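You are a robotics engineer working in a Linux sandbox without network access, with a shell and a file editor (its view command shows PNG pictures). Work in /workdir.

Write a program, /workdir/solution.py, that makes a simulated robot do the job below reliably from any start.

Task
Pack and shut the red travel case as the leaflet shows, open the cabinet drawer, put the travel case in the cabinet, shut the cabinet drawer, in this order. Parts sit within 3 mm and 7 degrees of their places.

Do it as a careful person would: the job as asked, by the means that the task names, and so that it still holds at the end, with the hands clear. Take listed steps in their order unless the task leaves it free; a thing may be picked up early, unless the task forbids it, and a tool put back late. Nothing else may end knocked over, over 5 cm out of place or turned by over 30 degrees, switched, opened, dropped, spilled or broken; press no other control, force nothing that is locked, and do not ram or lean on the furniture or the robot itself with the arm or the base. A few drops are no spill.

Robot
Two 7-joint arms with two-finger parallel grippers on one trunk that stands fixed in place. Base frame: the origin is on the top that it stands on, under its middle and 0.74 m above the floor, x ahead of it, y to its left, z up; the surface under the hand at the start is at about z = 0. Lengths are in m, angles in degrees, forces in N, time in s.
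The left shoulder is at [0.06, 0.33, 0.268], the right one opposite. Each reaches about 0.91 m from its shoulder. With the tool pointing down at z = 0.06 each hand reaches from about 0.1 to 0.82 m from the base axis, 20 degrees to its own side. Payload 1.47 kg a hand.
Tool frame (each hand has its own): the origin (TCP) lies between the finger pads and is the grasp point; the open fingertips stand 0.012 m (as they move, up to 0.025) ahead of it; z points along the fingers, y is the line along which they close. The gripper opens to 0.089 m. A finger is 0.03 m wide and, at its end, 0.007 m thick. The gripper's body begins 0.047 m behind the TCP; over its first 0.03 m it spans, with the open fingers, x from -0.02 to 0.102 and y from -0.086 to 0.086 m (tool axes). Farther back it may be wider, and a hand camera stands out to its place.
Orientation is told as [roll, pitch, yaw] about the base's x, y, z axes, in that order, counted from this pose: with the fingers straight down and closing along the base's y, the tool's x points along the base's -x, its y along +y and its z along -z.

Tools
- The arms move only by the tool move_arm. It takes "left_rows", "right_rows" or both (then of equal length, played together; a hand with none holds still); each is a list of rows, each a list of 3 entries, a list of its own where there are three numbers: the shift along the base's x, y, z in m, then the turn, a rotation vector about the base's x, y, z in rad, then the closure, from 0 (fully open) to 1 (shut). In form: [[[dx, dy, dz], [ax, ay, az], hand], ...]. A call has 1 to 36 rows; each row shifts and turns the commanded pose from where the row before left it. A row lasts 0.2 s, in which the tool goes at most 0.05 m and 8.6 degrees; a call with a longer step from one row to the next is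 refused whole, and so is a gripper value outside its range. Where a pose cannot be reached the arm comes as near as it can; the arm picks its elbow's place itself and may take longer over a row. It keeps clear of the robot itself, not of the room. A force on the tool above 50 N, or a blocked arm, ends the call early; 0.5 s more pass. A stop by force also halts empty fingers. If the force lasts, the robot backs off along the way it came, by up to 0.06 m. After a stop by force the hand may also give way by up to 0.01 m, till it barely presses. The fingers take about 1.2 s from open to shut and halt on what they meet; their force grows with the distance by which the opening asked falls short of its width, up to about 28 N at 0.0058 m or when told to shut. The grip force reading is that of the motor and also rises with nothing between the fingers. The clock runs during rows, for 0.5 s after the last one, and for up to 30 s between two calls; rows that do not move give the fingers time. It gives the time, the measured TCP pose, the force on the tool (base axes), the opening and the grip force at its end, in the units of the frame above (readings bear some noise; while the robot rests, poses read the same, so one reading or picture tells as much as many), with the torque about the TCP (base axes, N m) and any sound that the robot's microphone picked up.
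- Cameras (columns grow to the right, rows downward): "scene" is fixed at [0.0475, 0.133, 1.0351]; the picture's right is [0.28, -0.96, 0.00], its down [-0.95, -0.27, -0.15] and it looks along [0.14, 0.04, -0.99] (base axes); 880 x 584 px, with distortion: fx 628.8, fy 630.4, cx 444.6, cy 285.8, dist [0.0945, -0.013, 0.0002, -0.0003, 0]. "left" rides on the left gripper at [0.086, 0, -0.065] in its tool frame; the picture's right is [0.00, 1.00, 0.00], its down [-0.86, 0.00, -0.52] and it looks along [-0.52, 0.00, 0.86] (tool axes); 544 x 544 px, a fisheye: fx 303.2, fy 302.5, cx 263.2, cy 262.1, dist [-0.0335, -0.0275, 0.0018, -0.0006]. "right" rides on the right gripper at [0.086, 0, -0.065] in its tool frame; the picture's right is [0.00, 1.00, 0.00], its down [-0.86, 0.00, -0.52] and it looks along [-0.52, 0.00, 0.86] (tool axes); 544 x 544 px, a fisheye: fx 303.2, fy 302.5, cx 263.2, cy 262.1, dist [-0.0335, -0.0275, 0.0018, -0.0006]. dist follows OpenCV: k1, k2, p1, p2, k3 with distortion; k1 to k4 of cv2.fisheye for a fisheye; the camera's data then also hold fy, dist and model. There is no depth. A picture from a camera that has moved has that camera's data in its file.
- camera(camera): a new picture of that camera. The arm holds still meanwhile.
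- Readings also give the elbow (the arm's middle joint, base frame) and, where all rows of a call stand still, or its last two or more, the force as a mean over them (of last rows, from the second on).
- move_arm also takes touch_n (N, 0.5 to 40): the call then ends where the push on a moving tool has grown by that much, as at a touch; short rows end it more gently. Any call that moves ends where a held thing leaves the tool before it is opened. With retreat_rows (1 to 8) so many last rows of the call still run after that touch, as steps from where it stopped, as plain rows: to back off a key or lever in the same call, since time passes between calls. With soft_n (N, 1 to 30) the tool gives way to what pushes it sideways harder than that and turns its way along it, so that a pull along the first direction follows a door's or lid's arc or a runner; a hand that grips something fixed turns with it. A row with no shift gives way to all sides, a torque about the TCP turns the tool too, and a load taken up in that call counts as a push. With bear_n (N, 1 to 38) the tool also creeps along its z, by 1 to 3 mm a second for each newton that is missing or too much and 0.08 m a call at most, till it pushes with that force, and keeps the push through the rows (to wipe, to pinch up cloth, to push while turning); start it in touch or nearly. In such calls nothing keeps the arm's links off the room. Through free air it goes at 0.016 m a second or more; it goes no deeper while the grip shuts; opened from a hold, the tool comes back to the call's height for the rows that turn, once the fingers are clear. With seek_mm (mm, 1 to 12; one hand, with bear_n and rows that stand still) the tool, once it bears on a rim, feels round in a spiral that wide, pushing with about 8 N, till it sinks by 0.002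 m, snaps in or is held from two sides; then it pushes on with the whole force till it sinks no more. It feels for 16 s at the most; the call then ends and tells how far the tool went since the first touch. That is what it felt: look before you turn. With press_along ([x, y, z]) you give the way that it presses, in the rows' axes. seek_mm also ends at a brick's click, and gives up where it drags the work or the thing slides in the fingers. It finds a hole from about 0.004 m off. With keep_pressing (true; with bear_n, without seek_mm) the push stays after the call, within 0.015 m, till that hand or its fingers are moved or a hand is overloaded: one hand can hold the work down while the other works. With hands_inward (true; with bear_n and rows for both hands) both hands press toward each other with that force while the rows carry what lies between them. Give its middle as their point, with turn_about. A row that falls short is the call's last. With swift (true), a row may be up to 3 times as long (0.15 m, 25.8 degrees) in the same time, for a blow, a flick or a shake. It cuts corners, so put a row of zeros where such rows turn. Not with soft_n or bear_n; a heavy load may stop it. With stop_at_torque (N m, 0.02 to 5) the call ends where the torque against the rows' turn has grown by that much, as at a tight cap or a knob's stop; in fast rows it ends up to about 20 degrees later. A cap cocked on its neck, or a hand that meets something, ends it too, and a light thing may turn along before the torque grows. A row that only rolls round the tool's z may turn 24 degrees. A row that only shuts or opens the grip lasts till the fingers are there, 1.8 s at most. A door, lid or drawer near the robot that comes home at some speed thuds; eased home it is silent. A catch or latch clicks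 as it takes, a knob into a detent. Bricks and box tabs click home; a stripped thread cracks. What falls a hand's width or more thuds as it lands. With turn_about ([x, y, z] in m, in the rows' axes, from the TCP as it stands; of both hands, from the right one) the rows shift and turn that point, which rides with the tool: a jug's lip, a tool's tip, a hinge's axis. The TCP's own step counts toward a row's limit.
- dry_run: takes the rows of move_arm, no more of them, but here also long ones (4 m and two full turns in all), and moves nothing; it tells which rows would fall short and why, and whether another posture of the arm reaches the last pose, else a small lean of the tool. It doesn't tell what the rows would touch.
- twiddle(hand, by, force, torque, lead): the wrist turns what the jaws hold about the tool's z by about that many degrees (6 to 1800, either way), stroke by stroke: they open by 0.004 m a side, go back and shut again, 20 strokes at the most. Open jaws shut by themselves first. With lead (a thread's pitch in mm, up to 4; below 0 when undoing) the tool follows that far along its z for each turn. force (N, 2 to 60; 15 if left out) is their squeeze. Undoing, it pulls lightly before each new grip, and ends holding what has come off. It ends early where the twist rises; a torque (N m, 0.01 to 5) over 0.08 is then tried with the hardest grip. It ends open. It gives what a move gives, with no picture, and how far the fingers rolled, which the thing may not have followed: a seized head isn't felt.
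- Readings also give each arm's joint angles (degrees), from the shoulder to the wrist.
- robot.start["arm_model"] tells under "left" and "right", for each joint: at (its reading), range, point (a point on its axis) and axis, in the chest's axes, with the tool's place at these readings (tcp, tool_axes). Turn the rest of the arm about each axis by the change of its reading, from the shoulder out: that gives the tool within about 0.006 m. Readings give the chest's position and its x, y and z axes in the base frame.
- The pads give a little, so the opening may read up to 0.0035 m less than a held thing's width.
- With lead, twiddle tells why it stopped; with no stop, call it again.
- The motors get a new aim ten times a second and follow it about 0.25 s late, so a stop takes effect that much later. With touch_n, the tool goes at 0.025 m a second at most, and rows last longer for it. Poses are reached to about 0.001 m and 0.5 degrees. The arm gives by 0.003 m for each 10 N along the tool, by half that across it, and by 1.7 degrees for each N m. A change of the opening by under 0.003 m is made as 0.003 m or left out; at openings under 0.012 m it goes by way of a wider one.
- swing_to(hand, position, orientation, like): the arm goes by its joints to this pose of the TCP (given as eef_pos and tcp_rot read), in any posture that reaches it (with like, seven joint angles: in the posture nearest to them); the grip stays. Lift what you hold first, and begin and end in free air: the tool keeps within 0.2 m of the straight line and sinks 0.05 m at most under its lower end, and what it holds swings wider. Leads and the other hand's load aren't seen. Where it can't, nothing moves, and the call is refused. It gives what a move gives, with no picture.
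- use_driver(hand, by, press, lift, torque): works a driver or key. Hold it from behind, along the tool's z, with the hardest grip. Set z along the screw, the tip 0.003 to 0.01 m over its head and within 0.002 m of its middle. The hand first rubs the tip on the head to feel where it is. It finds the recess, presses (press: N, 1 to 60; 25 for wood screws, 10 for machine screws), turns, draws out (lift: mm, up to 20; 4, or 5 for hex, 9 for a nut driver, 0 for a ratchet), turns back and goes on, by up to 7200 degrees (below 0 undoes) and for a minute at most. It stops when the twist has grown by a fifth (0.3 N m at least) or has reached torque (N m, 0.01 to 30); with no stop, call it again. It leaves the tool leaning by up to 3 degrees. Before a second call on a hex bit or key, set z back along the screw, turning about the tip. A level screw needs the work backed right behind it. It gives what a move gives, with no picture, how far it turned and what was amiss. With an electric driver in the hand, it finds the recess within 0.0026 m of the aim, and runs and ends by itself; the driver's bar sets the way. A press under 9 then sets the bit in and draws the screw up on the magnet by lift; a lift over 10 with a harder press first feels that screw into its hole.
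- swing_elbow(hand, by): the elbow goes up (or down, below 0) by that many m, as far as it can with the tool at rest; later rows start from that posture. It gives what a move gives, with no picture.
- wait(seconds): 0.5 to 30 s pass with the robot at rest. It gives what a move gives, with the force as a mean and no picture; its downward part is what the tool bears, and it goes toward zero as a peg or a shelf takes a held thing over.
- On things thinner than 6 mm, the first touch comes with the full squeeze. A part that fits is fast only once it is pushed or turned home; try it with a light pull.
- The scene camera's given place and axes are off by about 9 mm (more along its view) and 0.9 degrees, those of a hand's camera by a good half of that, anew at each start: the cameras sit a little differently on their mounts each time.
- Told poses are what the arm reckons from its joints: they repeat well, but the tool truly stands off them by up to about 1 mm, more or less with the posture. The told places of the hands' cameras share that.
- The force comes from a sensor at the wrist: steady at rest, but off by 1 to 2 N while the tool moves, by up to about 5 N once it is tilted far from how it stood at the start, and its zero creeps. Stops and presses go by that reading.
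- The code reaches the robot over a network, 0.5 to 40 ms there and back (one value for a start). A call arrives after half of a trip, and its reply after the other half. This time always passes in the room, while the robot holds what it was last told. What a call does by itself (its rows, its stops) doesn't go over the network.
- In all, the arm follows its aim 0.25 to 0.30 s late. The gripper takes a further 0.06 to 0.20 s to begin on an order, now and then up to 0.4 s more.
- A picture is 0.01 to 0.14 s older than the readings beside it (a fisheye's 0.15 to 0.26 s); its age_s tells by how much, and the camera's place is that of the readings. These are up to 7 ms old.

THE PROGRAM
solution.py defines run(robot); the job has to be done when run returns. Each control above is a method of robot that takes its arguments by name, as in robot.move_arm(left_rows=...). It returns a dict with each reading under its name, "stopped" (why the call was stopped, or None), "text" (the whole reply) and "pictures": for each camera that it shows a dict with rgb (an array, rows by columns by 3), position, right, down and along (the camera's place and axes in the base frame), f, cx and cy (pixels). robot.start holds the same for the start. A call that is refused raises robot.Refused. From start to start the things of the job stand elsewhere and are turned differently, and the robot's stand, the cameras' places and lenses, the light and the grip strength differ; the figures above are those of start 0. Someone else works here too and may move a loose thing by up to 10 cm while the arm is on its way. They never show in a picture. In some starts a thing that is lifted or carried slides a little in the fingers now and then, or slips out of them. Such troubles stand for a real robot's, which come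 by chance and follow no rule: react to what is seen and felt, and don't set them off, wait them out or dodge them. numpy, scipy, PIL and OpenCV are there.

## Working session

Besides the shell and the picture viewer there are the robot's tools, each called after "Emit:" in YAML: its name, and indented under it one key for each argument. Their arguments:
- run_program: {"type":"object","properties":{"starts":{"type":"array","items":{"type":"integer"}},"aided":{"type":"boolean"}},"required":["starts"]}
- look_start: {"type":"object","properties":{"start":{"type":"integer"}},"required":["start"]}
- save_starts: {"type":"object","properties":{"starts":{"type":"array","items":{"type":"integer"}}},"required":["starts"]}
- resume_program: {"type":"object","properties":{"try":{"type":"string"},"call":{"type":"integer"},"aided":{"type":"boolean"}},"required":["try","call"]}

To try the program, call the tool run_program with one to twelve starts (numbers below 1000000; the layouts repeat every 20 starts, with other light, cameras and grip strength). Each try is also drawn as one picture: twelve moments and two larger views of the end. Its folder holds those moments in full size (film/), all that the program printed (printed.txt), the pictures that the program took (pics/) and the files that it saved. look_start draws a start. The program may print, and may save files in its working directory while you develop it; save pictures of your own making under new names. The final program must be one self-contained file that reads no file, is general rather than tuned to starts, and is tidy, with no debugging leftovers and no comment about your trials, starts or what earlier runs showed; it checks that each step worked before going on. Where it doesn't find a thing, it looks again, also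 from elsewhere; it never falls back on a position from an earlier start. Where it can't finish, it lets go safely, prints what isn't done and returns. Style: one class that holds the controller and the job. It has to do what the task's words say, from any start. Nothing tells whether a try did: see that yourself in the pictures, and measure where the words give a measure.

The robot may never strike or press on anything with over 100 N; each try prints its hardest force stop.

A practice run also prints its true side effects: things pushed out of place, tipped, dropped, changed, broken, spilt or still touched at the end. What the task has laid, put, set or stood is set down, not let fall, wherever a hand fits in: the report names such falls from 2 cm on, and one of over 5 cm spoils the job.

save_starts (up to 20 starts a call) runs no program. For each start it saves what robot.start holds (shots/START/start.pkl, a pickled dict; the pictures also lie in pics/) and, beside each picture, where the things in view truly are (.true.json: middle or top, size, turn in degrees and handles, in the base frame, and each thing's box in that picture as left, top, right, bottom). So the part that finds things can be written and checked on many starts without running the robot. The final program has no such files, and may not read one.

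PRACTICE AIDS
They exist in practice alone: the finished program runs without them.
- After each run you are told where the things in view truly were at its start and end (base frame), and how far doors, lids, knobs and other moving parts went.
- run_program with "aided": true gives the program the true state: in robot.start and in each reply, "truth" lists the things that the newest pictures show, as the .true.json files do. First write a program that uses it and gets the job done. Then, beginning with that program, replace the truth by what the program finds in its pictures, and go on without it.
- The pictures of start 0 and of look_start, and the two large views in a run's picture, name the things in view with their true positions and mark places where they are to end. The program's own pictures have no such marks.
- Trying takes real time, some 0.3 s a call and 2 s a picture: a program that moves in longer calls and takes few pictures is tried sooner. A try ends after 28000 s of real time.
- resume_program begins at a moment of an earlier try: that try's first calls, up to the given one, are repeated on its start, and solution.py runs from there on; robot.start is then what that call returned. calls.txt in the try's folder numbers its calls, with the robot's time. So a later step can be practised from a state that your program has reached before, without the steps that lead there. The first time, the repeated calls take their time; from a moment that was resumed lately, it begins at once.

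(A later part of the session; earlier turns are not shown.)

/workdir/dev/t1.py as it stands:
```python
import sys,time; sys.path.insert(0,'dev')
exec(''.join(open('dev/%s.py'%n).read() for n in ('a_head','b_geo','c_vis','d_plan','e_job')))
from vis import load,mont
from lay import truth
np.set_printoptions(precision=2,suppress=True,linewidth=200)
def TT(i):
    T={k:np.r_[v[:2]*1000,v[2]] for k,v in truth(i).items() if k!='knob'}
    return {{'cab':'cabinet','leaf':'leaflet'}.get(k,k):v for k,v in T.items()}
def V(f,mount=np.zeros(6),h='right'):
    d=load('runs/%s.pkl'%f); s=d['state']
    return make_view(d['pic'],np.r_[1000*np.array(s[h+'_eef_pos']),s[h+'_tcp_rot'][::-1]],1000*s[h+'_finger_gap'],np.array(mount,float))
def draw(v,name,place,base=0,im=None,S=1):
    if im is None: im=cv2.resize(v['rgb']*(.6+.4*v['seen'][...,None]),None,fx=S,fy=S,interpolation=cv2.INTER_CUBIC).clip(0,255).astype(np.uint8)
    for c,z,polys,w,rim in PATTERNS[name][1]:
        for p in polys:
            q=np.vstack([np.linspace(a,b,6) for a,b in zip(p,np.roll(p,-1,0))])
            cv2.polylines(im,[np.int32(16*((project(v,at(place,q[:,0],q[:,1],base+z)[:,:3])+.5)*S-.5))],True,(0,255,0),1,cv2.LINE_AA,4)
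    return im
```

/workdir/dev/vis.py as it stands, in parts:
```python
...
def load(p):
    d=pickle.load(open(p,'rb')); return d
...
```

```bash
cd /workdir && sed -n 821,1064p dev/e_job.py; sed -n 278,294p dev/e_job.py
```

```text
                          np.max([room('right', hinge_grip(cases, 38, flip), others) for flip in (0, 180)], 0))
        free[0] = np.inf
        worth = np.minimum([lid_room(hand, cases, others) for hand in SIDE], np.minimum(free, 22))
        worth -= remoteness(cases, case) / 30 + 5 * self.tries_near(cases)
        worth[:, 0] += 5
        for side, index in zip(*np.unravel_index(np.argsort(-worth, None)[:8], worth.shape)):
            hand, arcs = list(SIDE)[side], lid_arcs(cases[index], 6)
            self.park(OTHER[hand])
            self.untwist(hand)
            if any(self.route(hand, arc[0], arc) for arc in arcs[arc_room(hand, arcs, others) > 0]):
                if index:
                    self.park('left')
                    self.move_case(cases[index])
                return hand
        raise Setback('there is no room to swing the lid')

    def raise_lid(self, hand):
        """Pinch the lid's end wall and swing it up till it stands. The hand turns before it leans,
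        since both at once would fling the elbow aside."""
        self.park(OTHER[hand])
        self.locate(hand, 'case')
        case = self.things['case']
        self.tried.append(case)
        arcs = lid_arcs(case, 6)
        arc = arcs[self.approach(hand, arcs, ['case'], -np.minimum(arc_room(hand, arcs, self.obstacles('case')), 22))]
        self.fingers(hand, 13)
        self.approach(hand, arc[1:], ['case'])
        self.grasp(hand, arc[2], 13, 2.5, .5)
        self.things = {**self.obstacles('case'), 'shut case': shifted(case, 0, -HALF)}
        self.move(hand, arc[3:-2], 5, touch=10)
        self.fingers(hand, 13)
        self.move(hand, withdrawal(self.aim[hand], 18), 12)

    def lower_lid(self, hand):
        """With a finger on either side of the standing lid's edge, tip it over and ease it down."""
        hinge = shifted(self.things['shut case'], 0, HALF)
        starts = at(hinge, 35, -3, 62, np.array([0, 180]))
        flip = 180 * self.approach(hand, np.stack([raised(starts, 50), starts], 1), ['shut case'])
        self.fingers(hand, 80)
        if self.move(hand, starts[flip // 180], 6, touch=3):
            raise Setback('the fingers met the lid on the way down')
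        self.fingers(hand, 45)
        for ajar in (78, 66, 54, 44, 36, 30, 25, 21):
            pose, self.opening[hand] = astride(hinge, ajar, flip)
            self.move(hand, pose, 4)
        aside = raised(self.aim[hand], 0)
        aside[:2] = shifted(np.r_[aside[:2], hinge[2]], 0, -5)[:2]
        self.move(hand, [aside, raised(aside, 50)], 4)

    def press_lid(self, hand):
        """Press on the lid near its clasp, and tell whether it lies as low as a shut lid does."""
        self.fingers(hand, 0)
        poses = at(self.things['shut case'], 0, -8, SHUT_HEIGHT + fingertip(0), np.arange(0, 360, 90))
        pose = poses[self.approach(hand, np.stack([raised(poses, 60), poses], 1), ['shut case'])]
        shut = not self.move(hand, raised(pose, 4), 5, touch=3) and self.move(hand, raised(pose, -5), 1.5, touch=3)
        if shut:
            self.move(hand, raised(self.aim[hand], -3), 1.5)
        self.move(hand, raised(pose, 60), 15)
        return shut

    # ----------------------------------------------------------------------------- the cabinet

    def out(self):
        return -local(self.things['cabinet'], self.things['drawer'])[1]

    def read_drawer(self, hand):
        """Look where the cabinet stands and how far its drawer is out."""
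        self.make_way(hand)
        for span, reach in ((290, 30), (350, 120), (250, 120)):
            view = self.look(hand, at(self.things['cabinet'], 0, -85 - self.out() / 2, 44)[:3], span)
            state = 'cabinet' if self.out() > 30 else 'shut cabinet'
            cabinet = self.recognise(view, state, self.things['cabinet'], reach)
            if cabinet is not None:
                for part, y, out, play, least in (('drawer', -88, 78, 62, .45), ('knob', -109.5, 8, 10, .25)):
                    place, score = match([view], part, shifted(cabinet, 0, y - out), (0, play), 0)
                    if score > least:
                        out = np.clip(y - local(cabinet, place)[1], 0, DRAWER_TRAVEL)
                        self.things.update(cabinet=cabinet, drawer=shifted(cabinet, 0, -out))
                        return
        raise Setback('the drawer is not to be seen')

    def nudge_cabinet(self):
        """If the robot is in the drawer's way, slide the cabinet a little by the shut drawer's knob."""
        aside, back = grid(range(-44, 45, 4), range(0, 41, 4))
        home = self.homes.setdefault('cabinet', self.things['cabinet'])
        for _ in range(2):
            cabinet = self.things['cabinet']
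            places = nudged(cabinet, aside, back)
            middle, knob = (np.linalg.norm((at(places, 0, y) - at(home, 0, y))[:, :2], axis=1) for y in (0, -110))
            free = clearance(footprint('cabinet', places), self.obstacles('cabinet', 'drawer'), ()).min(-1)
            reaching = [body_room(hand, berth_in_drawer(places, DRAWER_TRAVEL), DRAWER_FLOOR, {}) for hand in SIDE]
            worth = np.minimum(drawer_room(places).min(-1), 8) + np.minimum(np.max(reaching, 0), 50) / 8
            best = np.argmax(worth - np.hypot(aside, back) / 15 - 100 * ((middle > 38) | (knob > 47) | (free < 5)))
            if drawer_room(cabinet).min() < 3 and (aside[best] or back[best]):
                self.read_drawer(self.stroke(0, aside[best], back[best]))

    def clear_drawers_way(self):
        """Have the shut case lie clear of the drawer, where a hand that reaches into it can take it."""
        self.read_drawer('left')
        self.nudge_cabinet()
        cabinet = self.things['cabinet']
        out = drawer_limit(cabinet)
        others = {**self.obstacles('shut case'), 'drawer': shifted(cabinet, 0, -out)}
        places = np.vstack([self.things['shut case'], spots(range(-90, 90, 30))])
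        reaching = [np.minimum(body_room(hand, places, 0, others),
                               body_room(hand, berth_in_drawer(cabinet, out), DRAWER_FLOOR, {})) for hand in SIDE]
        free = np.minimum(np.max(reaching, 0), clearance(footprint('shut case', places), others).min(-1) - 15)
        if free[0] < 8:
            now = self.obstacles('shut case')
            carrying = np.array([body_room(hand, places, 0, now) for hand in SIDE])
            carrying = np.minimum(carrying, carrying[:, :1])
            best = np.argmax(np.minimum(np.minimum(free, carrying.max(0)), 20)
                             - np.linalg.norm(places[:, :2] - places[0, :2], axis=1) / 40)
            hand = list(SIDE)[carrying[:, best].argmax()]
            self.put(hand, self.sight_shut_case(hand), places[best], 0, 15)
            self.sight_shut_case(hand)

    def slide_drawer(self, opening):
        """Pull the drawer out as far as it comes, or push it home; with a new grip where room ends."""
        hand, before = 'left', -np.inf
        for _ in range(5):
            self.read_drawer(hand)
            goal = drawer_limit(self.things['cabinet']) if opening else 0
            at_stop = abs(self.out() - before) < 2 and (self.out() > 100 if opening else self.out() < 5)
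            if abs(self.out() - goal) < 2.5 or at_stop:
                return
            before, hand = self.out(), self.stroke(goal)
        raise Setback('the drawer does not go all the way')

    def stroke(self, goal, aside=0., back=0.):
        """Slide the drawer toward a goal with one grip, or nudge the cabinet so far. Gives the hand."""
        cabinet, start = self.things['cabinet'], self.out()
        inward, nudge = at(cabinet, 0, 1) - at(cabinet), at(cabinet, aside, back) - at(cabinet)
        for hand, poses, gap, width, out in drawer_strokes(cabinet, start, goal, self.obstacles('drawer'))[:30]:
            self.make_way(hand)
            self.untwist(hand)
            if self.travel(hand, withdrawal(poses[0], 45)[0], [*poses, *withdrawal(poses[-1] + nudge, 45)]):
                self.grasp(hand, poses[0], gap, width)
                end = self.aim[hand] + (start - out) * inward
                cabinet = nudged(cabinet, aside, back)
                self.things.update(cabinet=cabinet, drawer=shifted(cabinet, 0, -out))
                if nudge.any():
                    self.shove(hand, end + nudge)
                elif not self.move(hand, end - np.clip(start - out, -6, 6) * inward, 5, touch=7):
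                    self.move(hand, end + {0: 4, DRAWER_TRAVEL: -2}.get(out, 0) * inward, 1, touch=4)
                self.fingers(hand, gap)
                self.move(hand, withdrawal(self.aim[hand], 45), 15)
                return hand
        raise Setback('no hand reaches the drawer')

    def sight_shut_case(self, hand):
        """Look at the shut case and give the height of its underside; after a fall, feel for that."""
        self.park(OTHER[hand])
        base = DRAWER_FLOOR * (distance(at(self.things['shut case']), 'drawer', self.things['drawer']) < 0)
        self.locate(hand, 'shut case', 200, base)
        if self.lost:
            print('The shut case has fallen; the tools in it cannot be checked again.')
            self.fingers(hand, 0)
            poses = at(self.things['shut case'], 0, 0, 105 + fingertip(0), np.arange(0, 360, 45))
            self.move(hand, raised(poses[self.approach(hand, poses[:, None])], -82), 3, touch=2)
            base = max(self.pose(hand)[2] - fingertip(0) - SHUT_HEIGHT, 0)
            self.move(hand, raised(self.aim[hand], 60), 15)
            self.locate(hand, 'shut case', 200, base)
        return base

    def put(self, hand, base, goal, floor, height):
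        """Take the shut case across its width, and set it down on a floor from that height."""
        flip, turn, pitch = grid((0, 180), (0, 180), BODY_PITCHES)
        here = body_grip(self.things['shut case'], base, flip, pitch)
        there = body_grip(goal, floor, flip + turn, pitch)
        ending = np.minimum(room(hand, there, {} if floor else self.obstacles('shut case')), 25)
        swing = np.array([abs(winding(hand, a) - winding(hand, b))[0] for a, b in zip(here, there)])
        above, gap, but = (35, 75, ['shut case']) if base < 5 else (60, 66, ['shut case', 'drawer'])
        index = self.approach(hand, np.stack([raised(here, above), here], 1), but, pitch / 10 + swing / 30 - ending)
        self.grasp(hand, here[index], gap, 56)
        self.lost.clear()
        self.carry(hand, 'shut case', goal + [0, 0, turn[index]], there[index], height)
        self.release(hand, 63, height + 30)

    def stow_case(self):
        """Set the shut case down in the open drawer, and see that it lies there."""
        berth = berth_in_drawer(self.things['cabinet'], self.out())
        margins = {hand: min(body_room(hand, self.things['shut case'], 0, self.obstacles('shut case')),
                             body_room(hand, berth, DRAWER_FLOOR, {})) for hand in SIDE}
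        hand = max(SIDE, key=lambda hand: margins[hand] - 10 * self.balked.count(hand))
        self.read_drawer(hand)
        for _ in range(3):
            base = self.sight_shut_case(hand)
            x, y = local(self.things['drawer'], footprint('shut case', self.things['shut case']))
            if abs(base - DRAWER_FLOOR) < 6 and abs(x).max() < 110 and y.min() > -80:
                del self.things['shut case']
                return
            self.put(hand, base, berth_in_drawer(self.things['cabinet'], self.out()), DRAWER_FLOOR, 53)
        raise Setback('the case does not lie in the drawer')

    # --------------------------------------------------------------------------------- the job

    def tidy_up(self):
        """Slide the rest back to where it stood, and take the hands away."""
        self.park('left')
        if 'rest' in self.homes:
            self.drag_rest(self.homes['rest'])
        self.park('right')

    def steps(self):
        return [('find the things', self.survey),
                ("calibrate the right hand's camera", partial(self.calibrate, 'right')),
                ('make room to work', self.arrange),
                ('feel the height of the case', self.feel_level),
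                ("calibrate the left hand's camera", partial(self.calibrate, 'left')),
                *[(f'pack the {tool.name}', partial(self.pack, tool)) for tool in TOOLS],
                ('check the packing', self.check_packing),
                ('shut the case', self.shut_case),
                ("clear the drawer's way", self.clear_drawers_way),
                ('open the drawer', partial(self.slide_drawer, True)),
                ('put the case in the drawer', self.stow_case),
                ('shut the drawer', partial(self.slide_drawer, False)),
                ('tidy up', self.tidy_up)]

    def recover(self, afresh):
        """Let go after a setback and, to start afresh, bring both arms into a plain posture."""
        swings = [partial(self.swing_up, hand, 370, 330 * SIDE[hand]) for hand in SIDE if afresh]
        for action in [self.let_go, *swings]:
            with suppress(Setback, self.robot.Refused):
                action()

    def run(self):
        steps = self.steps()
        for index, (name, step) in enumerate(steps):
            for self.setbacks in range(10):
                try:
                    step()
                    break
                except (Setback, self.robot.Refused, LookupError, ValueError) as setback:
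                    print(f'{name}: {setback}')
                    self.recover(self.setbacks % 2)
            else:
                print('Not done: ' + ', '.join(name for name, _ in steps[index:]))
                return
        print('Done.')


def run(robot):
    Job(robot).run()
            for name, some in product(names, (views, views[-1:])):
                sighted = match(some, name, np.array([400., 0, -90]), (600, 350), SPREADS.get(name, 180))
                found[name] = max(found[name], sighted, key=lambda entry: entry[1])
            self.things.update({name: place for name, (place, _) in found.items() if place is not None})
            if count > 0 and min(score for _, score in found.values()) > .42:
                break
        missing = [name for name, (place, _) in found.items() if place is None]
        if missing:
            raise Setback('not to be seen: ' + ', '.join(missing))
        self.things.setdefault('drawer', self.things['cabinet'])

    def calibrate(self, hand):
        """Find how the hand's camera truly sits, from views of the open case from all sides."""
        self.park(OTHER[hand])
        self.mount[hand][:] = 0
        self.locate(hand, 'case', 190)
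        views, traces = [], []
```

```bash
cd /workdir && cat dev/shim.py dev/mk.sh dev/lg.sh dev/rs.py dev/t27.py; ls runs | tail -12
```

```text
import re, pickle, time as _time, traceback
JOINTS = False
np.set_printoptions(precision=1, suppress=True, linewidth=200)
_match, _solve, _fit = match, solve, fit
def match(views, name, centre, reach, spread, base=0.):
    r = _match(views, name, centre, reach, spread, base)
    print('    match', name, r[0], 'd', np.r_[local(np.asarray(centre), r[0]), r[0][2] - centre[2]], '%.2f' % r[1])
    if 'n' in views[-1]:
        with open('marks.txt', 'a') as f: f.write(repr((views[-1]['n'], name, r[0].tolist(), float(base), float(r[1]), views[-1]['mount'].tolist())) + '\n')
    return r
def solve(views, *a):
    r = _solve(views, *a)
    if len(views) > 1: print('    solve', r[0], r[1].round(2).tolist(), '%.2f' % r[2])
    return r
def fit(view, name, place, freedom=0):
    r = _fit(view, name, place, freedom)
    print('    fit', name, r and (r[0], len(r[1][0])))
    return r
_stray = find_stray
def find_stray(views, tool, centre, reach, *a):
    r = _stray(views, tool, centre, reach, *a); print('    stray', reach, r[0], '%.2f' % r[1]); return r
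_unl = unlikeness
def unlikeness(*a):
    r = _unl(*a); print('   unlike %.3f' % r); return r
class Counting:
    def __init__(s, r): s.r = r; s.n = 0; s.start = s.last = r.start; s.Refused = r.Refused
    def __getattr__(s, k):
        def f(**a):
            s.n += 1
            try: r = getattr(s.r, k)(**a)
            except s.Refused as e: print('    REFUSED', k, str(e)[:200]); raise
            if k == 'dry_run' and 'short' in r['text']: print('    DRY', r['text'].replace('\n', ' ')[:700])
            if k == 'swing_to': print('    swing', a['hand'], np.int32(s.last[a['hand'] + '_joint angles']), np.int32(r[a['hand'] + '_joint angles']), r['stopped'] or '')
            if 'left_joint angles' in r: s.last = r
            return r
        return f
RESUME = None
class Dbg(Job):
    n = first = 0
    def truth(self, reply):
        t = reply.get('truth')
        if t:
            moved = []
            for x in (t['things'] if isinstance(t, dict) else t):
                o = self.T.get(x['name']); self.T[x['name']] = x
                if o and 'centre' in x and 'elastic' not in x['name'] and 'lid' not in x['name']:
                    d = 1000 * (np.array(x['centre']) - o['centre']); a = wrap(x.get('yaw', 0) - o.get('yaw', 0))
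                    if np.linalg.norm(d) > 3 or abs(a) > 3: moved.append('%s %s %d' % (x['name'].split()[-1][:4] + x['name'][0], np.int32(d.round()), a))
            if moved: print('    MOVED', '; '.join(moved))
    def picture(self, hand):
        self.readings = self.robot.wait(seconds=.6)
        reply = self.robot.camera(camera=hand); self.truth(reply)
        p = reply['pictures'][hand]; Dbg.n += 1
        v = make_view(p, self.pose(hand), self.gap(hand), self.mount[hand]); v['n'] = Dbg.n
        pickle.dump(({k: x for k, x in p.items() if k != 'rgb'}, cv2.imencode('.jpg', p['rgb'], [1, 97, cv2.IMWRITE_JPEG_SAMPLING_FACTOR, cv2.IMWRITE_JPEG_SAMPLING_FACTOR_444])[1], self.pose(hand), self.gap(hand), self.mount[hand], dict(self.things), dict(self.T)), open('v%03d.pkl' % Dbg.n, 'wb'))
        print('  pic', Dbg.n, hand, self.pose(hand), 'j', np.int32(self.readings[hand + '_joint angles']), 't=%.0f' % self.readings['time'])
        return v
    def move(self, hand, poses, pace=45., touch=None):
        try: r = super().move(hand, poses, pace, touch)
        except Setback:
            print('    FAILED', hand, self.pose(hand), 'to', np.atleast_2d(poses)[-1], 'j', np.int32(self.readings[hand + '_joint angles']), re.findall(r'[^\n]*short by[^\n]*', self.readings['text'])[:1]); raise
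        if JOINTS: print('    j', hand, self.pose(hand), np.int32(self.readings[hand + '_joint angles']))
        snd = [l for l in self.readings['text'].split('\n') if 'sound' in l or 'thud' in l or 'click' in l]
        if touch or snd or False:
            c = self.things.get('case', self.things.get('shut case')); p = self.pose(hand)
            print('    touch', hand, r, p, 'off', p[:3] - np.atleast_2d(poses)[-1][:3], 'F', np.array(self.readings[hand + '_ft_force']), 'gap %.1f' % self.gap(hand), snd or '', str(self.readings['stopped'])[:60] if r and VERB else '')
        return r
    def lie_of(self, tool):
        r = super().lie_of(tool)
        T = {k: v for k, v in self.T.items()}
        t = [v for k, v in T.items() if k.endswith(tool.name)]; c = T.get('travel case')
        if t and c:
            g = lambda v: np.r_[1000 * np.array(v['centre'][:2]), v['yaw']]
            try: h = shifted(g(c), 0, 29.3); print('    true lie', np.r_[local(h, g(t[0])), wrap(g(t[0])[2] - h[2])])
            except Exception as e: print('    ', t, e)
        return r
    def tr(self, tool):
        for k, v in self.T.items():
            if k.endswith(tool.name): print('   TRUE', tool.name, 1000 * np.array(v['centre']), v['yaw'], 'tilt', v.get('tilt'))
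    def inspect(self, tool, least):
        r = super().inspect(tool, least); self.tr(tool); return r
    def find(self, tool):
        r = super().find(tool); self.tr(tool); return r
    def reaches(self, hand, poses):
        r = super().reaches(hand, poses)
        if not r: print('    dry run fails', hand, poses[0], poses[-1])
        return r
    def fingers(self, hand, gap):
        was = self.opening[hand]; r = super().fingers(hand, gap)
        if gap == 0 and was != 0: print('    closed', hand, self.pose(hand), 'gap %.1f' % r, 'grip', self.readings[hand + '_grasp_force'], 'F', np.array(self.readings[hand + '_ft_force']), 'j', np.int32(self.readings[hand + '_joint angles']))
        return r
    def run(self):
        self.T = {}; self.robot = Counting(self.robot)
        if RESUME:
            self.robot.n, self.first, state = RESUME; self.__dict__.update(pickle.loads(state))
            self.__dict__.setdefault('tried', []); self.__dict__.setdefault('setbacks', 0); self.__dict__.setdefault('chance', np.random.default_rng(0)); self.__dict__.setdefault('balked', [])
            if getattr(self, 'home', None) is not None: self.homes['rest'] = self.home
        for name in SHOW:
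            def wrapped(*a, _f=getattr(self, name), _n=name):
                r = _f(*a); print('  ' + _n, getattr(a[-1], 'name', '') if a else '', r); return r
            setattr(self, name, wrapped)
        super().run()
    def steps(self):
        def wrap_step(index, name, step):
            def f():
                state = {k: v for k, v in self.__dict__.items() if k not in ['robot', 'readings', 'T', 'first'] + SHOW}
                with open('states.txt', 'a') as o: o.write(repr((self.robot.n, index, pickle.dumps(state))) + '\n')
                print('==', index, name, 'call', self.robot.n, 't=%.0f' % self.readings['time'], 'real %.0f' % (_time.time() - T0)); step()
                if name.startswith('feel'): print('  level', self.level)
            return name, f
        return [wrap_step(i, *s) for i, s in enumerate(super().steps())][self.first:STOP]
SHOW = ['find', 'retrieve', 'drag', 'plan_table', 'tip_in_hand', 'lie_of', 'work_free', 'sight_case', 'make_room_for_lid', 'press_lid', 'stroke', 'sight_shut_case']
def run(robot):
    global T0; T0 = _time.time()
    import sys, io
    log = open('log.txt', 'w'); out = sys.stdout
    class Tee:
        line = ''
        def write(s, t):
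            log.write(t); log.flush(); s.line += t
            if s.line.endswith('\n'):
                if not s.line.startswith((' ', '==')): out.write(s.line)
                s.line = ''
        def flush(s): pass
    sys.stdout = Tee()
    try: Dbg(robot).run()
    finally: sys.stdout = out
#!/bin/sh
# mk.sh final | mk.sh [STOP] [extra.py]
cd /workdir; cat dev/a_head.py dev/b_geo.py dev/c_vis.py dev/d_plan.py dev/e_job.py > dev/main.py
if [ "$1" = final ]; then cp dev/main.py solution.py; else (cat dev/main.py dev/shim.py; echo "STOP = ${1:-99}; VERB = True"; [ -n "$2" ] && cat $2) > solution.py; fi
python -c "import ast;ast.parse(open('solution.py').read())"
#!/bin/sh
# lg.sh RUN[_START] [pattern] [width]: compact log
case $1 in *_*) d=/workdir/runs/$(printf %03d ${1%_*})_start${1#*_};; *) d=$(ls -d /workdir/runs/$(printf %03d $1)_*);; esac
grep -E "${2:-.}" $d/log.txt | sed -e 's/stopped in row.*//' -e 's/  */ /g' -e 's/\[ /[/g' -e 's/ \]/]/g' -e 's/touch //' -e 's/ right/ R/; s/ left/ L/; s/False/-/; s/True/HIT/' | cut -c1-${3:-130}
# rs.py RUN STEP [STOP] [nth]: build solution.py to resume RUN at the start of STEP; prints try name and call
import sys,glob,os
a=sys.argv[1].split('_'); run=glob.glob('/workdir/runs/%03d_start%s'%(int(a[0]),a[1] if len(a)>1 else '*'))[0]
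st=[eval(l) for l in open(run+'/states.txt')]; st=[s for s in st if s[1]==int(sys.argv[2])][int(sys.argv[4]) if len(sys.argv)>4 else 0]
open('/tmp/res.py','w').write('RESUME = %r\n'%(st,)+(open('/workdir/dev/extra.py').read() if os.path.exists('/workdir/dev/extra.py') else ''))
os.system('/workdir/dev/mk.sh %s /tmp/res.py'%(sys.argv[3] if len(sys.argv)>3 else 99)); print(os.path.basename(run),st[0])
exec(open('dev/t1.py').read())
np.set_printoptions(precision=0)
for i in range(20):
    j=Job.__new__(Job); j.things=TT(i); j.things['drawer']=j.things['cabinet']; j.tried=[]
    c,r=j.plan_table(); f=j.obstacles('case','rest')
    over=holder(c,-72,25); away=by(over,[0,0,45]); low=holder(c,-72,13)
    sp=lambda p: np.linalg.norm(posture('left',p)[0])
    print(i,'case',c,'pack %.0f'%packing_room(c,f),'room low/over/away',np.array([room('left',p,f) for p in (low,over,away)]),'span',np.array([sp(p) for p in (low,over,away)]),'rest',r,'d',r-j.things['rest'])
c=np.array([268,82,-88.]); over=holder(c,-72,25); away=by(over,[0,0,45]); print(away, posture('left',away), room('left',away,{}))
100_start209
100_start210
100_start211
101_start204
102_start204
103_start144
103_start151
103_start153
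104_start144
104_start153
105_start144
105_start153
```

```bash
cd /workdir && dev/lg.sh 105_144 . 170 | sed -n 60,165p
```

```text
== 3 feel the height of the case call 65 t=98 real 67
 pic 13 R [298.3 -2.7 81.1 -99.6 17.8 0.3] j [63 -3 -9 154 28 14 -52] t=101
 match case [308.3 58.2 -80.] d [0. 0. 0.] 0.97
 fit case (array([308.4, 58.2, -80.]), 117)
 closed R [297.9 -2.8 81. -100.1 17.8 0.3] gap 0.0 grip 18.2 F [0. -0.3 -0.1] j [63 -3 -9 154 28 14 -52]
 R - [286.6 17.5 32.6 -80.1 -0.2 0.3] off [0.7 -1.2 -0.8] F [0.3 -0.4 0.] gap 0.0 
 R HIT [286.6 17.9 29.5 -80.1 -0.1 0.3] off [0.7 -0.8 5.1] F [0.1 -0.1 0.1] gap 0.0 
 level 0.13076923076923208
== 4 calibrate the L hand's camera call 76 t=110 real 73
 swing L [0 -23 -56 132 -21 63 17] [-41 -13 -19 133 -5 59 4] 
 pic 14 L [260. 96.6 112.2 142. 17.8 0.1] j [30 -35 29 172 27 23 -4] t=128
 match case [308.9 55.2 -79.] d [3. -0. 1.] 0.97
 fit case (array([309.3, 54. , -79.2]), 128)
 pic 15 L [391.1 68.7 91.8 52. 18. -0.1] j [41 5 -9 135 27 44 -117] t=134
 match case [307. 55.6 -79.2] d [-2. -2. 0.] 0.96
 fit case (array([307.5, 57. , -79.2]), 124)
 pic 16 L [303.5 135.7 91.6 52. 18. -0.1] j [38 -14 -10 157 23 41 -116] t=138
 match case [306.8 56.5 -79.2] d [-3. -2. 0.] 0.97
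 fit case (array([305.7, 55.7, -79.2]), 128)
 pic 17 L [268. 98.7 161.9 131.8 17.8 0.] j [25 -44 26 168 30 38 -21] t=143
 match case [309.1 55. -79.2] d [-1. 0. 0.] 0.96
 fit case (array([308.5, 56.1, -79.2]), 128)
 pic 18 L [228.1 67.4 92.1 -148. 17.8 0.2] j [-4 -50 78 155 42 50 67] t=149
 match case [309.8 57.1 -79.2] d [-3. 1. 0.] 0.96
 fit case (array([309.3, 57.6, -79.3]), 127)
 swing L [1 -56 60 149 32 66 66] [28 -33 37 151 2 57 92] 
 pic 19 L [285.8 -25.8 91.5 -147.8 18.3 -0.2] j [15 9 49 134 -34 47 123] t=155
 match case [309.9 56.1 -79.2] d [-2. 1. 0.] 0.96
 fit case (array([311.2, 58.7, -79.1]), 128)
 swing L [15 6 50 134 -32 48 120] [60 4 4 135 -25 45 116] 
 pic 20 L [271.6 65.9 87.8 161.9 0.2 0.1] j [62 -10 -11 154 -3 35 36] t=161
 match case [309. 55.9 -79.2] d [-2. 0. 0.] 0.94
 fit case (array([309.2, 56.4, -79.2]), 128)
 solve [308. 56.9 -79.1] [-0.49, 1.9, -1.35, 0.03, -0.04, -0.11] 0.25
== 5 pack the cuticle pusher call 115 t=161 real 102
 pic 21 R [241.2 -115.9 89.8 -110.8 -0.2 -0.2] j [52 -23 -3 165 -1 38 -18] t=177
 match cuticle pusher [252.1 -87.2 -111.] d [-0. 0. 0.] 0.70
 match cuticle pusher [256.2 -75.4 69.5] d [12.4 0.4 0.5] 0.56
 TRUE cuticle pusher [253. -87. 20.] -111.0 tilt 0
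 R - [241.9 -113.5 46.8 -110.7 -0.2 -0.2] off [-0.2 -0.2 -0.4] F [-0.1 -0.7 0.1] gap 20.1 
 R HIT [241.9 -114. 43.3 -110.8 -0.2 -0.2] off [-0.2 -0.7 5.1] F [-0.2 -0.7 0.4] gap 20.1 
 closed R [241.1 -114.7 43. -110.7 0.2 0.2] gap 6.0 grip 22.0 F [-0.3 0.3 1.7] j [52 -12 -3 167 -1 25 -18]
 RIDE cuticle pusher 0
 MOVED pushk [34 102 21] 32
 pic 22 R [292.8 -14.6 63.9 -79. 0.1 0.1] j [56 2 -3 144 0 32 -47] t=188
 match case [306. 56.5 -79.1] d [-0. -2. 0.] 0.92
 fit case (array([306.2, 56.1, -79.2]), 101)
 match cuticle pusher [285.7 15.8 -79.] d [-1.2 -1.2 0.] 0.51
 tip_in_hand cuticle pusher [71.2 -1.2 25.3]
 R - [357.9 11.5 51.7 -82. -6.9 0.] off [-0.5 0.4 0.6] F [-0.2 -0.1 -0.2] gap 6.0 
 MOVED pushk [67 24 -15] -3
 pic 23 R [357.8 11.5 51.8 -82. -6.9 0.] j [55 16 -5 127 -5 40 -42] t=193
 match case [306. 57.1 -79.2] d [-1. -0. 0.] 0.86
 R - [359.1 10.8 46.1 -82.5 -6.9 0.] off [0.7 -0.3 -0.] F [0. -0.2 -0.1] gap 6.0 
 R - [352.4 30.3 41.2 -83.8 -2. 0.] off [-0.6 0.5 0.4] F [0. -0.5 -0.2] gap 6.0 
 MOVED pushk [-5 20 -14] -1
 pic 24 R [356.7 8.2 71.4 -83.7 17.9 0.1] j [43 7 3 141 34 23 -80] t=205
 match case [306.2 56.1 -79.2] d [0. 0. 0.] 0.86
 fit case (array([306.3, 56.7, -79.2]), 108)
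 match cuticle pusher [348.1 60.2 -83.7] d [4.4 -3.6 -4.5] 0.68
 true lie [6.5 40.7 -4.]
 lie_of cuticle pusher [4.4 41.7 -4.5]
 closed R [340.9 23. 47.2 -169.3 -0.2 -0.1] gap 0.0 grip 18.1 F [0.2 -0.5 0.3] j [64 14 -12 132 6 33 36]
 swing L [11 -34 -64 132 -33 68 26] [-36 -14 -24 133 -6 59 5] 
 L HIT [290.6 134.9 32.5 -79.2 -24.7 -0.1] off [-0.6 -1.3 7.4] F [-0.4 0.6 0.7] gap 58.0 
 MOVED caset [2 -3 0] -1; pushk [2 -3 0] -1
 pic 25 R [340.9 23. 47.3 -169.3 -0.2 -0.1] j [64 14 -12 132 6 33 36] t=226
 fit case (array([309.4, 53.2, -79.7]), 53)
 R HIT [344.6 18.1 33.3 -169.3 -0.2 -0.1] off [0.2 -0.5 0.8] F [-0.1 -0.6 0.7] gap 0.0 
 R HIT [345.3 33.5 35.2 -169.5 0.5 0.1] off [-1. -17.3 1.5] F [0. -1.4 1.] gap 0.0 
 MOVED pushk [2 11 1] 1
 pic 26 R [292.9 55. 71.7 -169.5 17.8 0.4] j [79 7 -17 140 -30 24 78] t=245
 match case [309.2 54.2 -78.2] d [-1. 0. 1.5] 0.53
 fit case (array([309.2, 54.5, -78.3]), 99)
 match cuticle pusher [351.3 66.9 -82.8] d [-3.6 -1.6 -4.5] 0.57
 true lie [-2.8 43.9 -5.]
 lie_of cuticle pusher [-3.6 43.7 -4.5]
 L HIT [293.1 134.1 32. -78. -24.8 0.] off [0.3 0.4 6.9] F [-0.3 0.7 0.8] gap 58.0 
 MOVED pushk [1 -3 0] 0
 pic 27 R [346.6 28.7 47.9 -168.4 -0.1 0.2] j [63 15 -11 130 5 34 35] t=260
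 fit case (array([311.2, 52.3, -79.2]), 44)
 R HIT [348.1 26.9 33.6 -168.4 -0.1 0.2] off [0.2 0.5 1.1] F [0. -0.6 0.8] gap 0.0 
 R HIT [348.3 40.4 34.5 -167.9 -0.1 -0.2] off [0.2 -9.8 0.5] F [0. -0.8 0.9] gap 0.0 
 MOVED pushk [1 11 0] 2
 pic 28 R [294.8 53.2 70.6 -168.2 18.3 0.2] j [78 7 -17 141 -31 22 78] t=279
 match case [311. 53.3 -77.2] d [-1. 0. 2.] 0.53
 fit case (array([311.3, 53.5, -77.3]), 95)
 match cuticle pusher [353.5 75.8 -81.3] d [-12.5 0.8 -4.] 0.49
 true lie [-10.3 46. -4.]
 lie_of cuticle pusher [-12.5 46.1 -4.]
 L HIT [293.6 133.8 31.1 -77.1 -24.9 -0.1] off [0.1 1.4 6.] F [-0.5 0.4 0.5] gap 58.0 
 pic 29 R [350.5 38.2 47.3 -167.7 0.4 -0.2] j [62 17 -10 129 5 33 35] t=292
 fit case (array([312.5, 52.8, -77.3]), 38)
 R HIT [351.4 38.4 33.9 -167.2 -0.1 -0.2] off [-0.1 0.9 1.4] F [0. -1. 0.8] gap 0.0 
 R - [350.8 50.8 36.3 -167.5 0.1 0.4] off [1.2 -1.1 2.] F [0.8 -3.8 5.1] gap 0.0 
 MOVED pushk [0 8 1] 1; drawc [14 64 0] 0
 pic 30 R [295. 53.7 71.1 -167.4 18. 0.] j [78 7 -17 141 -31 22 76] t=311
 match case [312.5 52.8 -77.3] d [0. 0. 0.] 0.53
 fit case (array([312.4, 53.1, -76.7]), 100)
 match cuticle pusher [353.8 81.7 -80.2] d [-18.4 1.5 -3.5] 0.48
pack the cuticle pusher: the cuticle pusher is not in its lane
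== 5 pack the cuticle pusher call 218 t=314 real 185
 pic 31 R [241.4 -115.6 90.5 -111.3 -0.1 0.] j [83 -28 -37 164 -25 41 0] t=320
 match cuticle pusher [236.7 -96.2 -114.5] d [14. -11.1 -3.5] -0.65
 match cuticle pusher [240.1 -98.2 58.] d [-14.6 7.3 -11.] -0.70
 pic 32 R [294.9 -166.3 151.4 -91.3 18.1 0.] j [72 -58 -53 165 -36 51 -34] t=324
```

```bash
cd /workdir && python dev/t27.py; cat dev/t1.py | head -40; cat dev/x_joints.py; cat dev/x_ride.py; ls dev
```

```text
0 case [ 270.   80. -120.] pack 38 room low/over/away [38. 38. 22.] span [251. 250. 257.] rest [ 246.  -95. -118.] d [ 60. -20.   0.]
1 case [ 370.  -20. -140.] pack 25 room low/over/away [25. 26. 39.] span [437. 437. 448.] rest [ 322. -247.  -39.] d [ 40. -20.  20.]
2 case [ 350.  -20. -140.] pack 23 room low/over/away [23. 29. 35.] span [420. 420. 430.] rest [ 352. -219.  -61.] d [40.  0. 20.]
3 case [ 350.   20. -140.] pack 29 room low/over/away [29. 34. 42.] span [403. 403. 414.] rest [ 355. -171. -121.] d [0. 0. 0.]
4 case [310.  80. -80.] pack 14 room low/over/away [16. 17. 17.] span [179. 173. 157.] rest [ 298. -104. -111.] d [0. 0. 0.]
5 case [ 370.  -40. -140.] pack 27 room low/over/away [27. 27. 17.] span [447. 447. 456.] rest [ 369. -208.  -91.] d [20.  0.  0.]
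6 case [ 350. -140. -140.] pack 39 room low/over/away [57. 62. 70.] span [486. 485. 491.] rest [ 358. -297.  -81.] d [0. 0. 0.]
7 case [ 190.  -60. -110.] pack 23 room low/over/away [23. 25. 28.] span [239. 236. 221.] rest [ 301. -184.  -29.] d [140.   0.  60.]
8 case [ 270.   40. -130.] pack 28 room low/over/away [28. 28. 14.] span [295. 294. 302.] rest [ 322. -155. -103.] d [ 40.  40. -20.]
9 case [ 310. -140. -120.] pack 31 room low/over/away [31. 37. 24.] span [397. 396. 392.] rest [207. -32. -50.] d [ 60. 160.  40.]
10 case [ 190.  -60. -110.] pack 23 room low/over/away [23. 25. 34.] span [239. 236. 221.] rest [ 396. -186.  -95.] d [0. 0. 0.]
11 case [ 330. -160. -120.] pack 26 room low/over/away [26. 32. 40.] span [424. 423. 420.] rest [ 329. -347.  -56.] d [ 100. -120.   40.]
12 case [ 350. -120. -140.] pack 27 room low/over/away [27. 32. 39.] span [473. 473. 480.] rest [ 356. -292.  -82.] d [0. 0. 0.]
13 case [ 350.  -20. -140.] pack 42 room low/over/away [42. 43. 41.] span [420. 420. 430.] rest [ 408. -215.  -95.] d [0. 0. 0.]
14 case [ 370.  -80. -140.] pack 42 room low/over/away [78. 78. 66.] span [467. 467. 475.] rest [ 438. -289. -126.] d [0. 0. 0.]
15 case [ 370.  -20. -140.] pack 19 room low/over/away [19. 23. 32.] span [437. 437. 448.] rest [ 312. -254.  -32.] d [120. -60.  40.]
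16 case [ 370. -180. -120.] pack 22 room low/over/away [22. 28. 38.] span [465. 464. 462.] rest [ 304. -403.  -58.] d [  80. -180.    0.]
17 case [ 390. -220. -140.] pack 32 room low/over/away [32. 32. 23.] span [566. 566. 570.] rest [ 381. -383. -104.] d [  80. -140.   20.]
18 case [ 250. -100. -140.] pack 23 room low/over/away [24. 24. 13.] span [387. 387. 391.] rest [ 326. -236.  -28.] d [160. -40.  60.]
19 case [ 230.   60. -110.] pack 27 room low/over/away [32. 33. 47.] span [192. 190. 190.] rest [ 261. -140. -126.] d [  0. 120. -40.]
[265. 182.  85. -88. -25.   0.] (array([125., -51.,  43.]), np.float64(38.695744339699054), np.float64(-86.1767667040987)) 1.8554719128395618
import sys,time; sys.path.insert(0,'dev')
exec(''.join(open('dev/%s.py'%n).read() for n in ('a_head','b_geo','c_vis','d_plan','e_job')))
from vis import load,mont
from lay import truth
np.set_printoptions(precision=2,suppress=True,linewidth=200)
def TT(i):
    T={k:np.r_[v[:2]*1000,v[2]] for k,v in truth(i).items() if k!='knob'}
    return {{'cab':'cabinet','leaf':'leaflet'}.get(k,k):v for k,v in T.items()}
def V(f,mount=np.zeros(6),h='right'):
    d=load('runs/%s.pkl'%f); s=d['state']
    return make_view(d['pic'],np.r_[1000*np.array(s[h+'_eef_pos']),s[h+'_tcp_rot'][::-1]],1000*s[h+'_finger_gap'],np.array(mount,float))
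def draw(v,name,place,base=0,im=None,S=1):
    if im is None: im=cv2.resize(v['rgb']*(.6+.4*v['seen'][...,None]),None,fx=S,fy=S,interpolation=cv2.INTER_CUBIC).clip(0,255).astype(np.uint8)
    for c,z,polys,w,rim in PATTERNS[name][1]:
        for p in polys:
            q=np.vstack([np.linspace(a,b,6) for a,b in zip(p,np.roll(p,-1,0))])
            cv2.polylines(im,[np.int32(16*((project(v,at(place,q[:,0],q[:,1],base+z)[:,:3])+.5)*S-.5))],True,(0,255,0),1,cv2.LINE_AA,4)
    return im
JOINTS = True

# lays each tool on top of its loop, some of them off their lane
_lay = Dbg.lay
def lay(self, tool):
    import random
    rng = random.Random(int(self.robot.start['pictures']['scene']['rgb'].sum()) + len(self.laid))
    done = Dbg.__dict__.get('done') or set(); Dbg.done = done
    if tool.name not in done:
        done.add(tool.name); off = rng.choice([0, 3, -3]); print('  RIDE', tool.name, off)
        tool = tool._replace(floor=tool.floor + 6.5, lane=tool.lane + off, feed=(max(tool.feed[0], 9), *tool.feed[1:]))
    _lay(self, tool)
Dbg.lay = lay
a_head.py
b_geo.py
base.py
c_vis.py
chk.py
col.py
d_plan.py
e1.py
e10.py
e11.py
e12.py
e13.py
e14.py
e15.py
e16.py
e2.py
e3.py
e4.py
e5.py
e6.py
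e7.py
e8.py
e9.py
e_job.py
fit1.py
fk.py
inh.py
lay.py
lg.sh
lies.py
main.py
mk.sh
mp.py
pk.sh
plan0.py
plan1.py
rec.sh
rs.py
rs2.py
sh.py
shim.py
stray.py
sub.py
t1.py
t10.py
t11.py
t12.py
t13.py
t14.py
t15.py
t16.py
t17.py
t18.py
t19.py
t2.py
t20.py
t21.py
t22.py
t23.py
t24.py
t25.py
t26.py
t27.py
t28.py
t3.py
t4.py
t5.py
t6.py
t7.py
t8.py
t9.py
two.py
vis.py
x_belief.py
x_belief2.py
x_casedrop.py
x_drop.py
x_droptest.py
x_joints.py
x_near.py
x_pics.py
x_ride.py
```

```bash
cd /workdir && ls runs/105_start144 | head -30; ls runs/105_start144/film; python - <<'E'
import pickle,glob,numpy as np
for f in sorted(glob.glob('runs/105_start144/v*.pkl'))[:34]:
    d=pickle.load(open(f,'rb')); T=d[-1]
    print(f[-8:-4],[(k,[round(1000*c) for c in v['centre']],v.get('yaw')) for k,v in T.items() if 'cabinet' in k and 'centre' in v])
E
```

```text
calls.txt
film
film.png
log.txt
marks.txt
pics
printed.txt
solution.py
states.txt
v001.pkl
v002.pkl
v003.pkl
v004.pkl
v005.pkl
v006.pkl
v007.pkl
v008.pkl
v009.pkl
v010.pkl
v011.pkl
v012.pkl
v013.pkl
v014.pkl
v015.pkl
v016.pkl
v017.pkl
v018.pkl
v019.pkl
v020.pkl
v021.pkl
00_0s.png
01_38s.png
02_77s.png
03_134s.png
04_196s.png
05_275s.png
06_379s.png
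07_529s.png
08_689s.png
09_848s.png
10_991s.png
11_1114s.png
v001 [('cabinet drawer', [438, 335, 34], None), ('one drawer cabinet', [463, 321, 46], -120.0)]
v002 [('cabinet drawer', [438, 335, 34], None), ('one drawer cabinet', [463, 321, 46], -120.0)]
v003 [('cabinet drawer', [438, 335, 34], None), ('one drawer cabinet', [463, 321, 46], -120.0)]
v004 [('cabinet drawer', [438, 335, 34], None), ('one drawer cabinet', [463, 321, 46], -120.0)]
v005 [('cabinet drawer', [438, 335, 34], None), ('one drawer cabinet', [463, 321, 46], -120.0)]
v006 [('cabinet drawer', [438, 335, 34], None), ('one drawer cabinet', [463, 321, 46], -120.0)]
v007 [('cabinet drawer', [438, 335, 34], None), ('one drawer cabinet', [463, 321, 46], -120.0)]
v008 [('cabinet drawer', [438, 335, 34], None), ('one drawer cabinet', [463, 321, 46], -120.0)]
v009 [('cabinet drawer', [438, 335, 34], None), ('one drawer cabinet', [463, 321, 46], -120.0)]
v010 [('cabinet drawer', [438, 335, 34], None), ('one drawer cabinet', [463, 321, 46], -120.0)]
v011 [('cabinet drawer', [438, 335, 34], None), ('one drawer cabinet', [463, 321, 46], -120.0)]
v012 [('cabinet drawer', [438, 335, 34], None), ('one drawer cabinet', [463, 321, 46], -120.0)]
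v013 [('cabinet drawer', [438, 335, 34], None), ('one drawer cabinet', [463, 321, 46], -120.0)]
v014 [('cabinet drawer', [438, 335, 34], None), ('one drawer cabinet', [463, 321, 46], -120.0)]
v015 [('cabinet drawer', [438, 335, 34], None), ('one drawer cabinet', [463, 321, 46], -120.0)]
v016 [('cabinet drawer', [438, 335, 34], None), ('one drawer cabinet', [463, 321, 46], -120.0)]
v017 [('cabinet drawer', [438, 335, 34], None), ('one drawer cabinet', [463, 321, 46], -120.0)]
v018 [('cabinet drawer', [438, 335, 34], None), ('one drawer cabinet', [463, 321, 46], -120.0)]
v019 [('cabinet drawer', [438, 335, 34], None), ('one drawer cabinet', [463, 321, 46], -120.0)]
v020 [('cabinet drawer', [438, 335, 34], None), ('one drawer cabinet', [463, 321, 46], -120.0)]
v021 [('cabinet drawer', [438, 335, 34], None), ('one drawer cabinet', [463, 321, 46], -120.0)]
v022 [('cabinet drawer', [438, 335, 34], None), ('one drawer cabinet', [463, 321, 46], -120.0)]
v023 [('cabinet drawer', [438, 335, 34], None), ('one drawer cabinet', [463, 321, 46], -120.0)]
v024 [('cabinet drawer', [438, 335, 34], None), ('one drawer cabinet', [463, 321, 46], -120.0)]
v025 [('cabinet drawer', [438, 335, 34], None), ('one drawer cabinet', [463, 321, 46], -120.0)]
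v026 [('cabinet drawer', [438, 335, 34], None), ('one drawer cabinet', [463, 321, 46], -120.0)]
v027 [('cabinet drawer', [438, 335, 34], None), ('one drawer cabinet', [463, 321, 46], -120.0)]
v028 [('cabinet drawer', [438, 335, 34], None), ('one drawer cabinet', [463, 321, 46], -120.0)]
v029 [('cabinet drawer', [438, 335, 34], None), ('one drawer cabinet', [463, 321, 46], -120.0)]
v030 [('cabinet drawer', [452, 399, 34], None), ('one drawer cabinet', [463, 321, 46], -120.0)]
v031 [('cabinet drawer', [452, 399, 34], None), ('one drawer cabinet', [463, 321, 46], -120.0)]
v032 [('cabinet drawer', [452, 399, 34], None), ('one drawer cabinet', [463, 321, 46], -120.0)]
v033 [('cabinet drawer', [452, 399, 34], None), ('one drawer cabinet', [463, 321, 46], -120.0)]
v034 [('cabinet drawer', [452, 399, 34], None), ('one drawer cabinet', [463, 321, 46], -120.0)]
```

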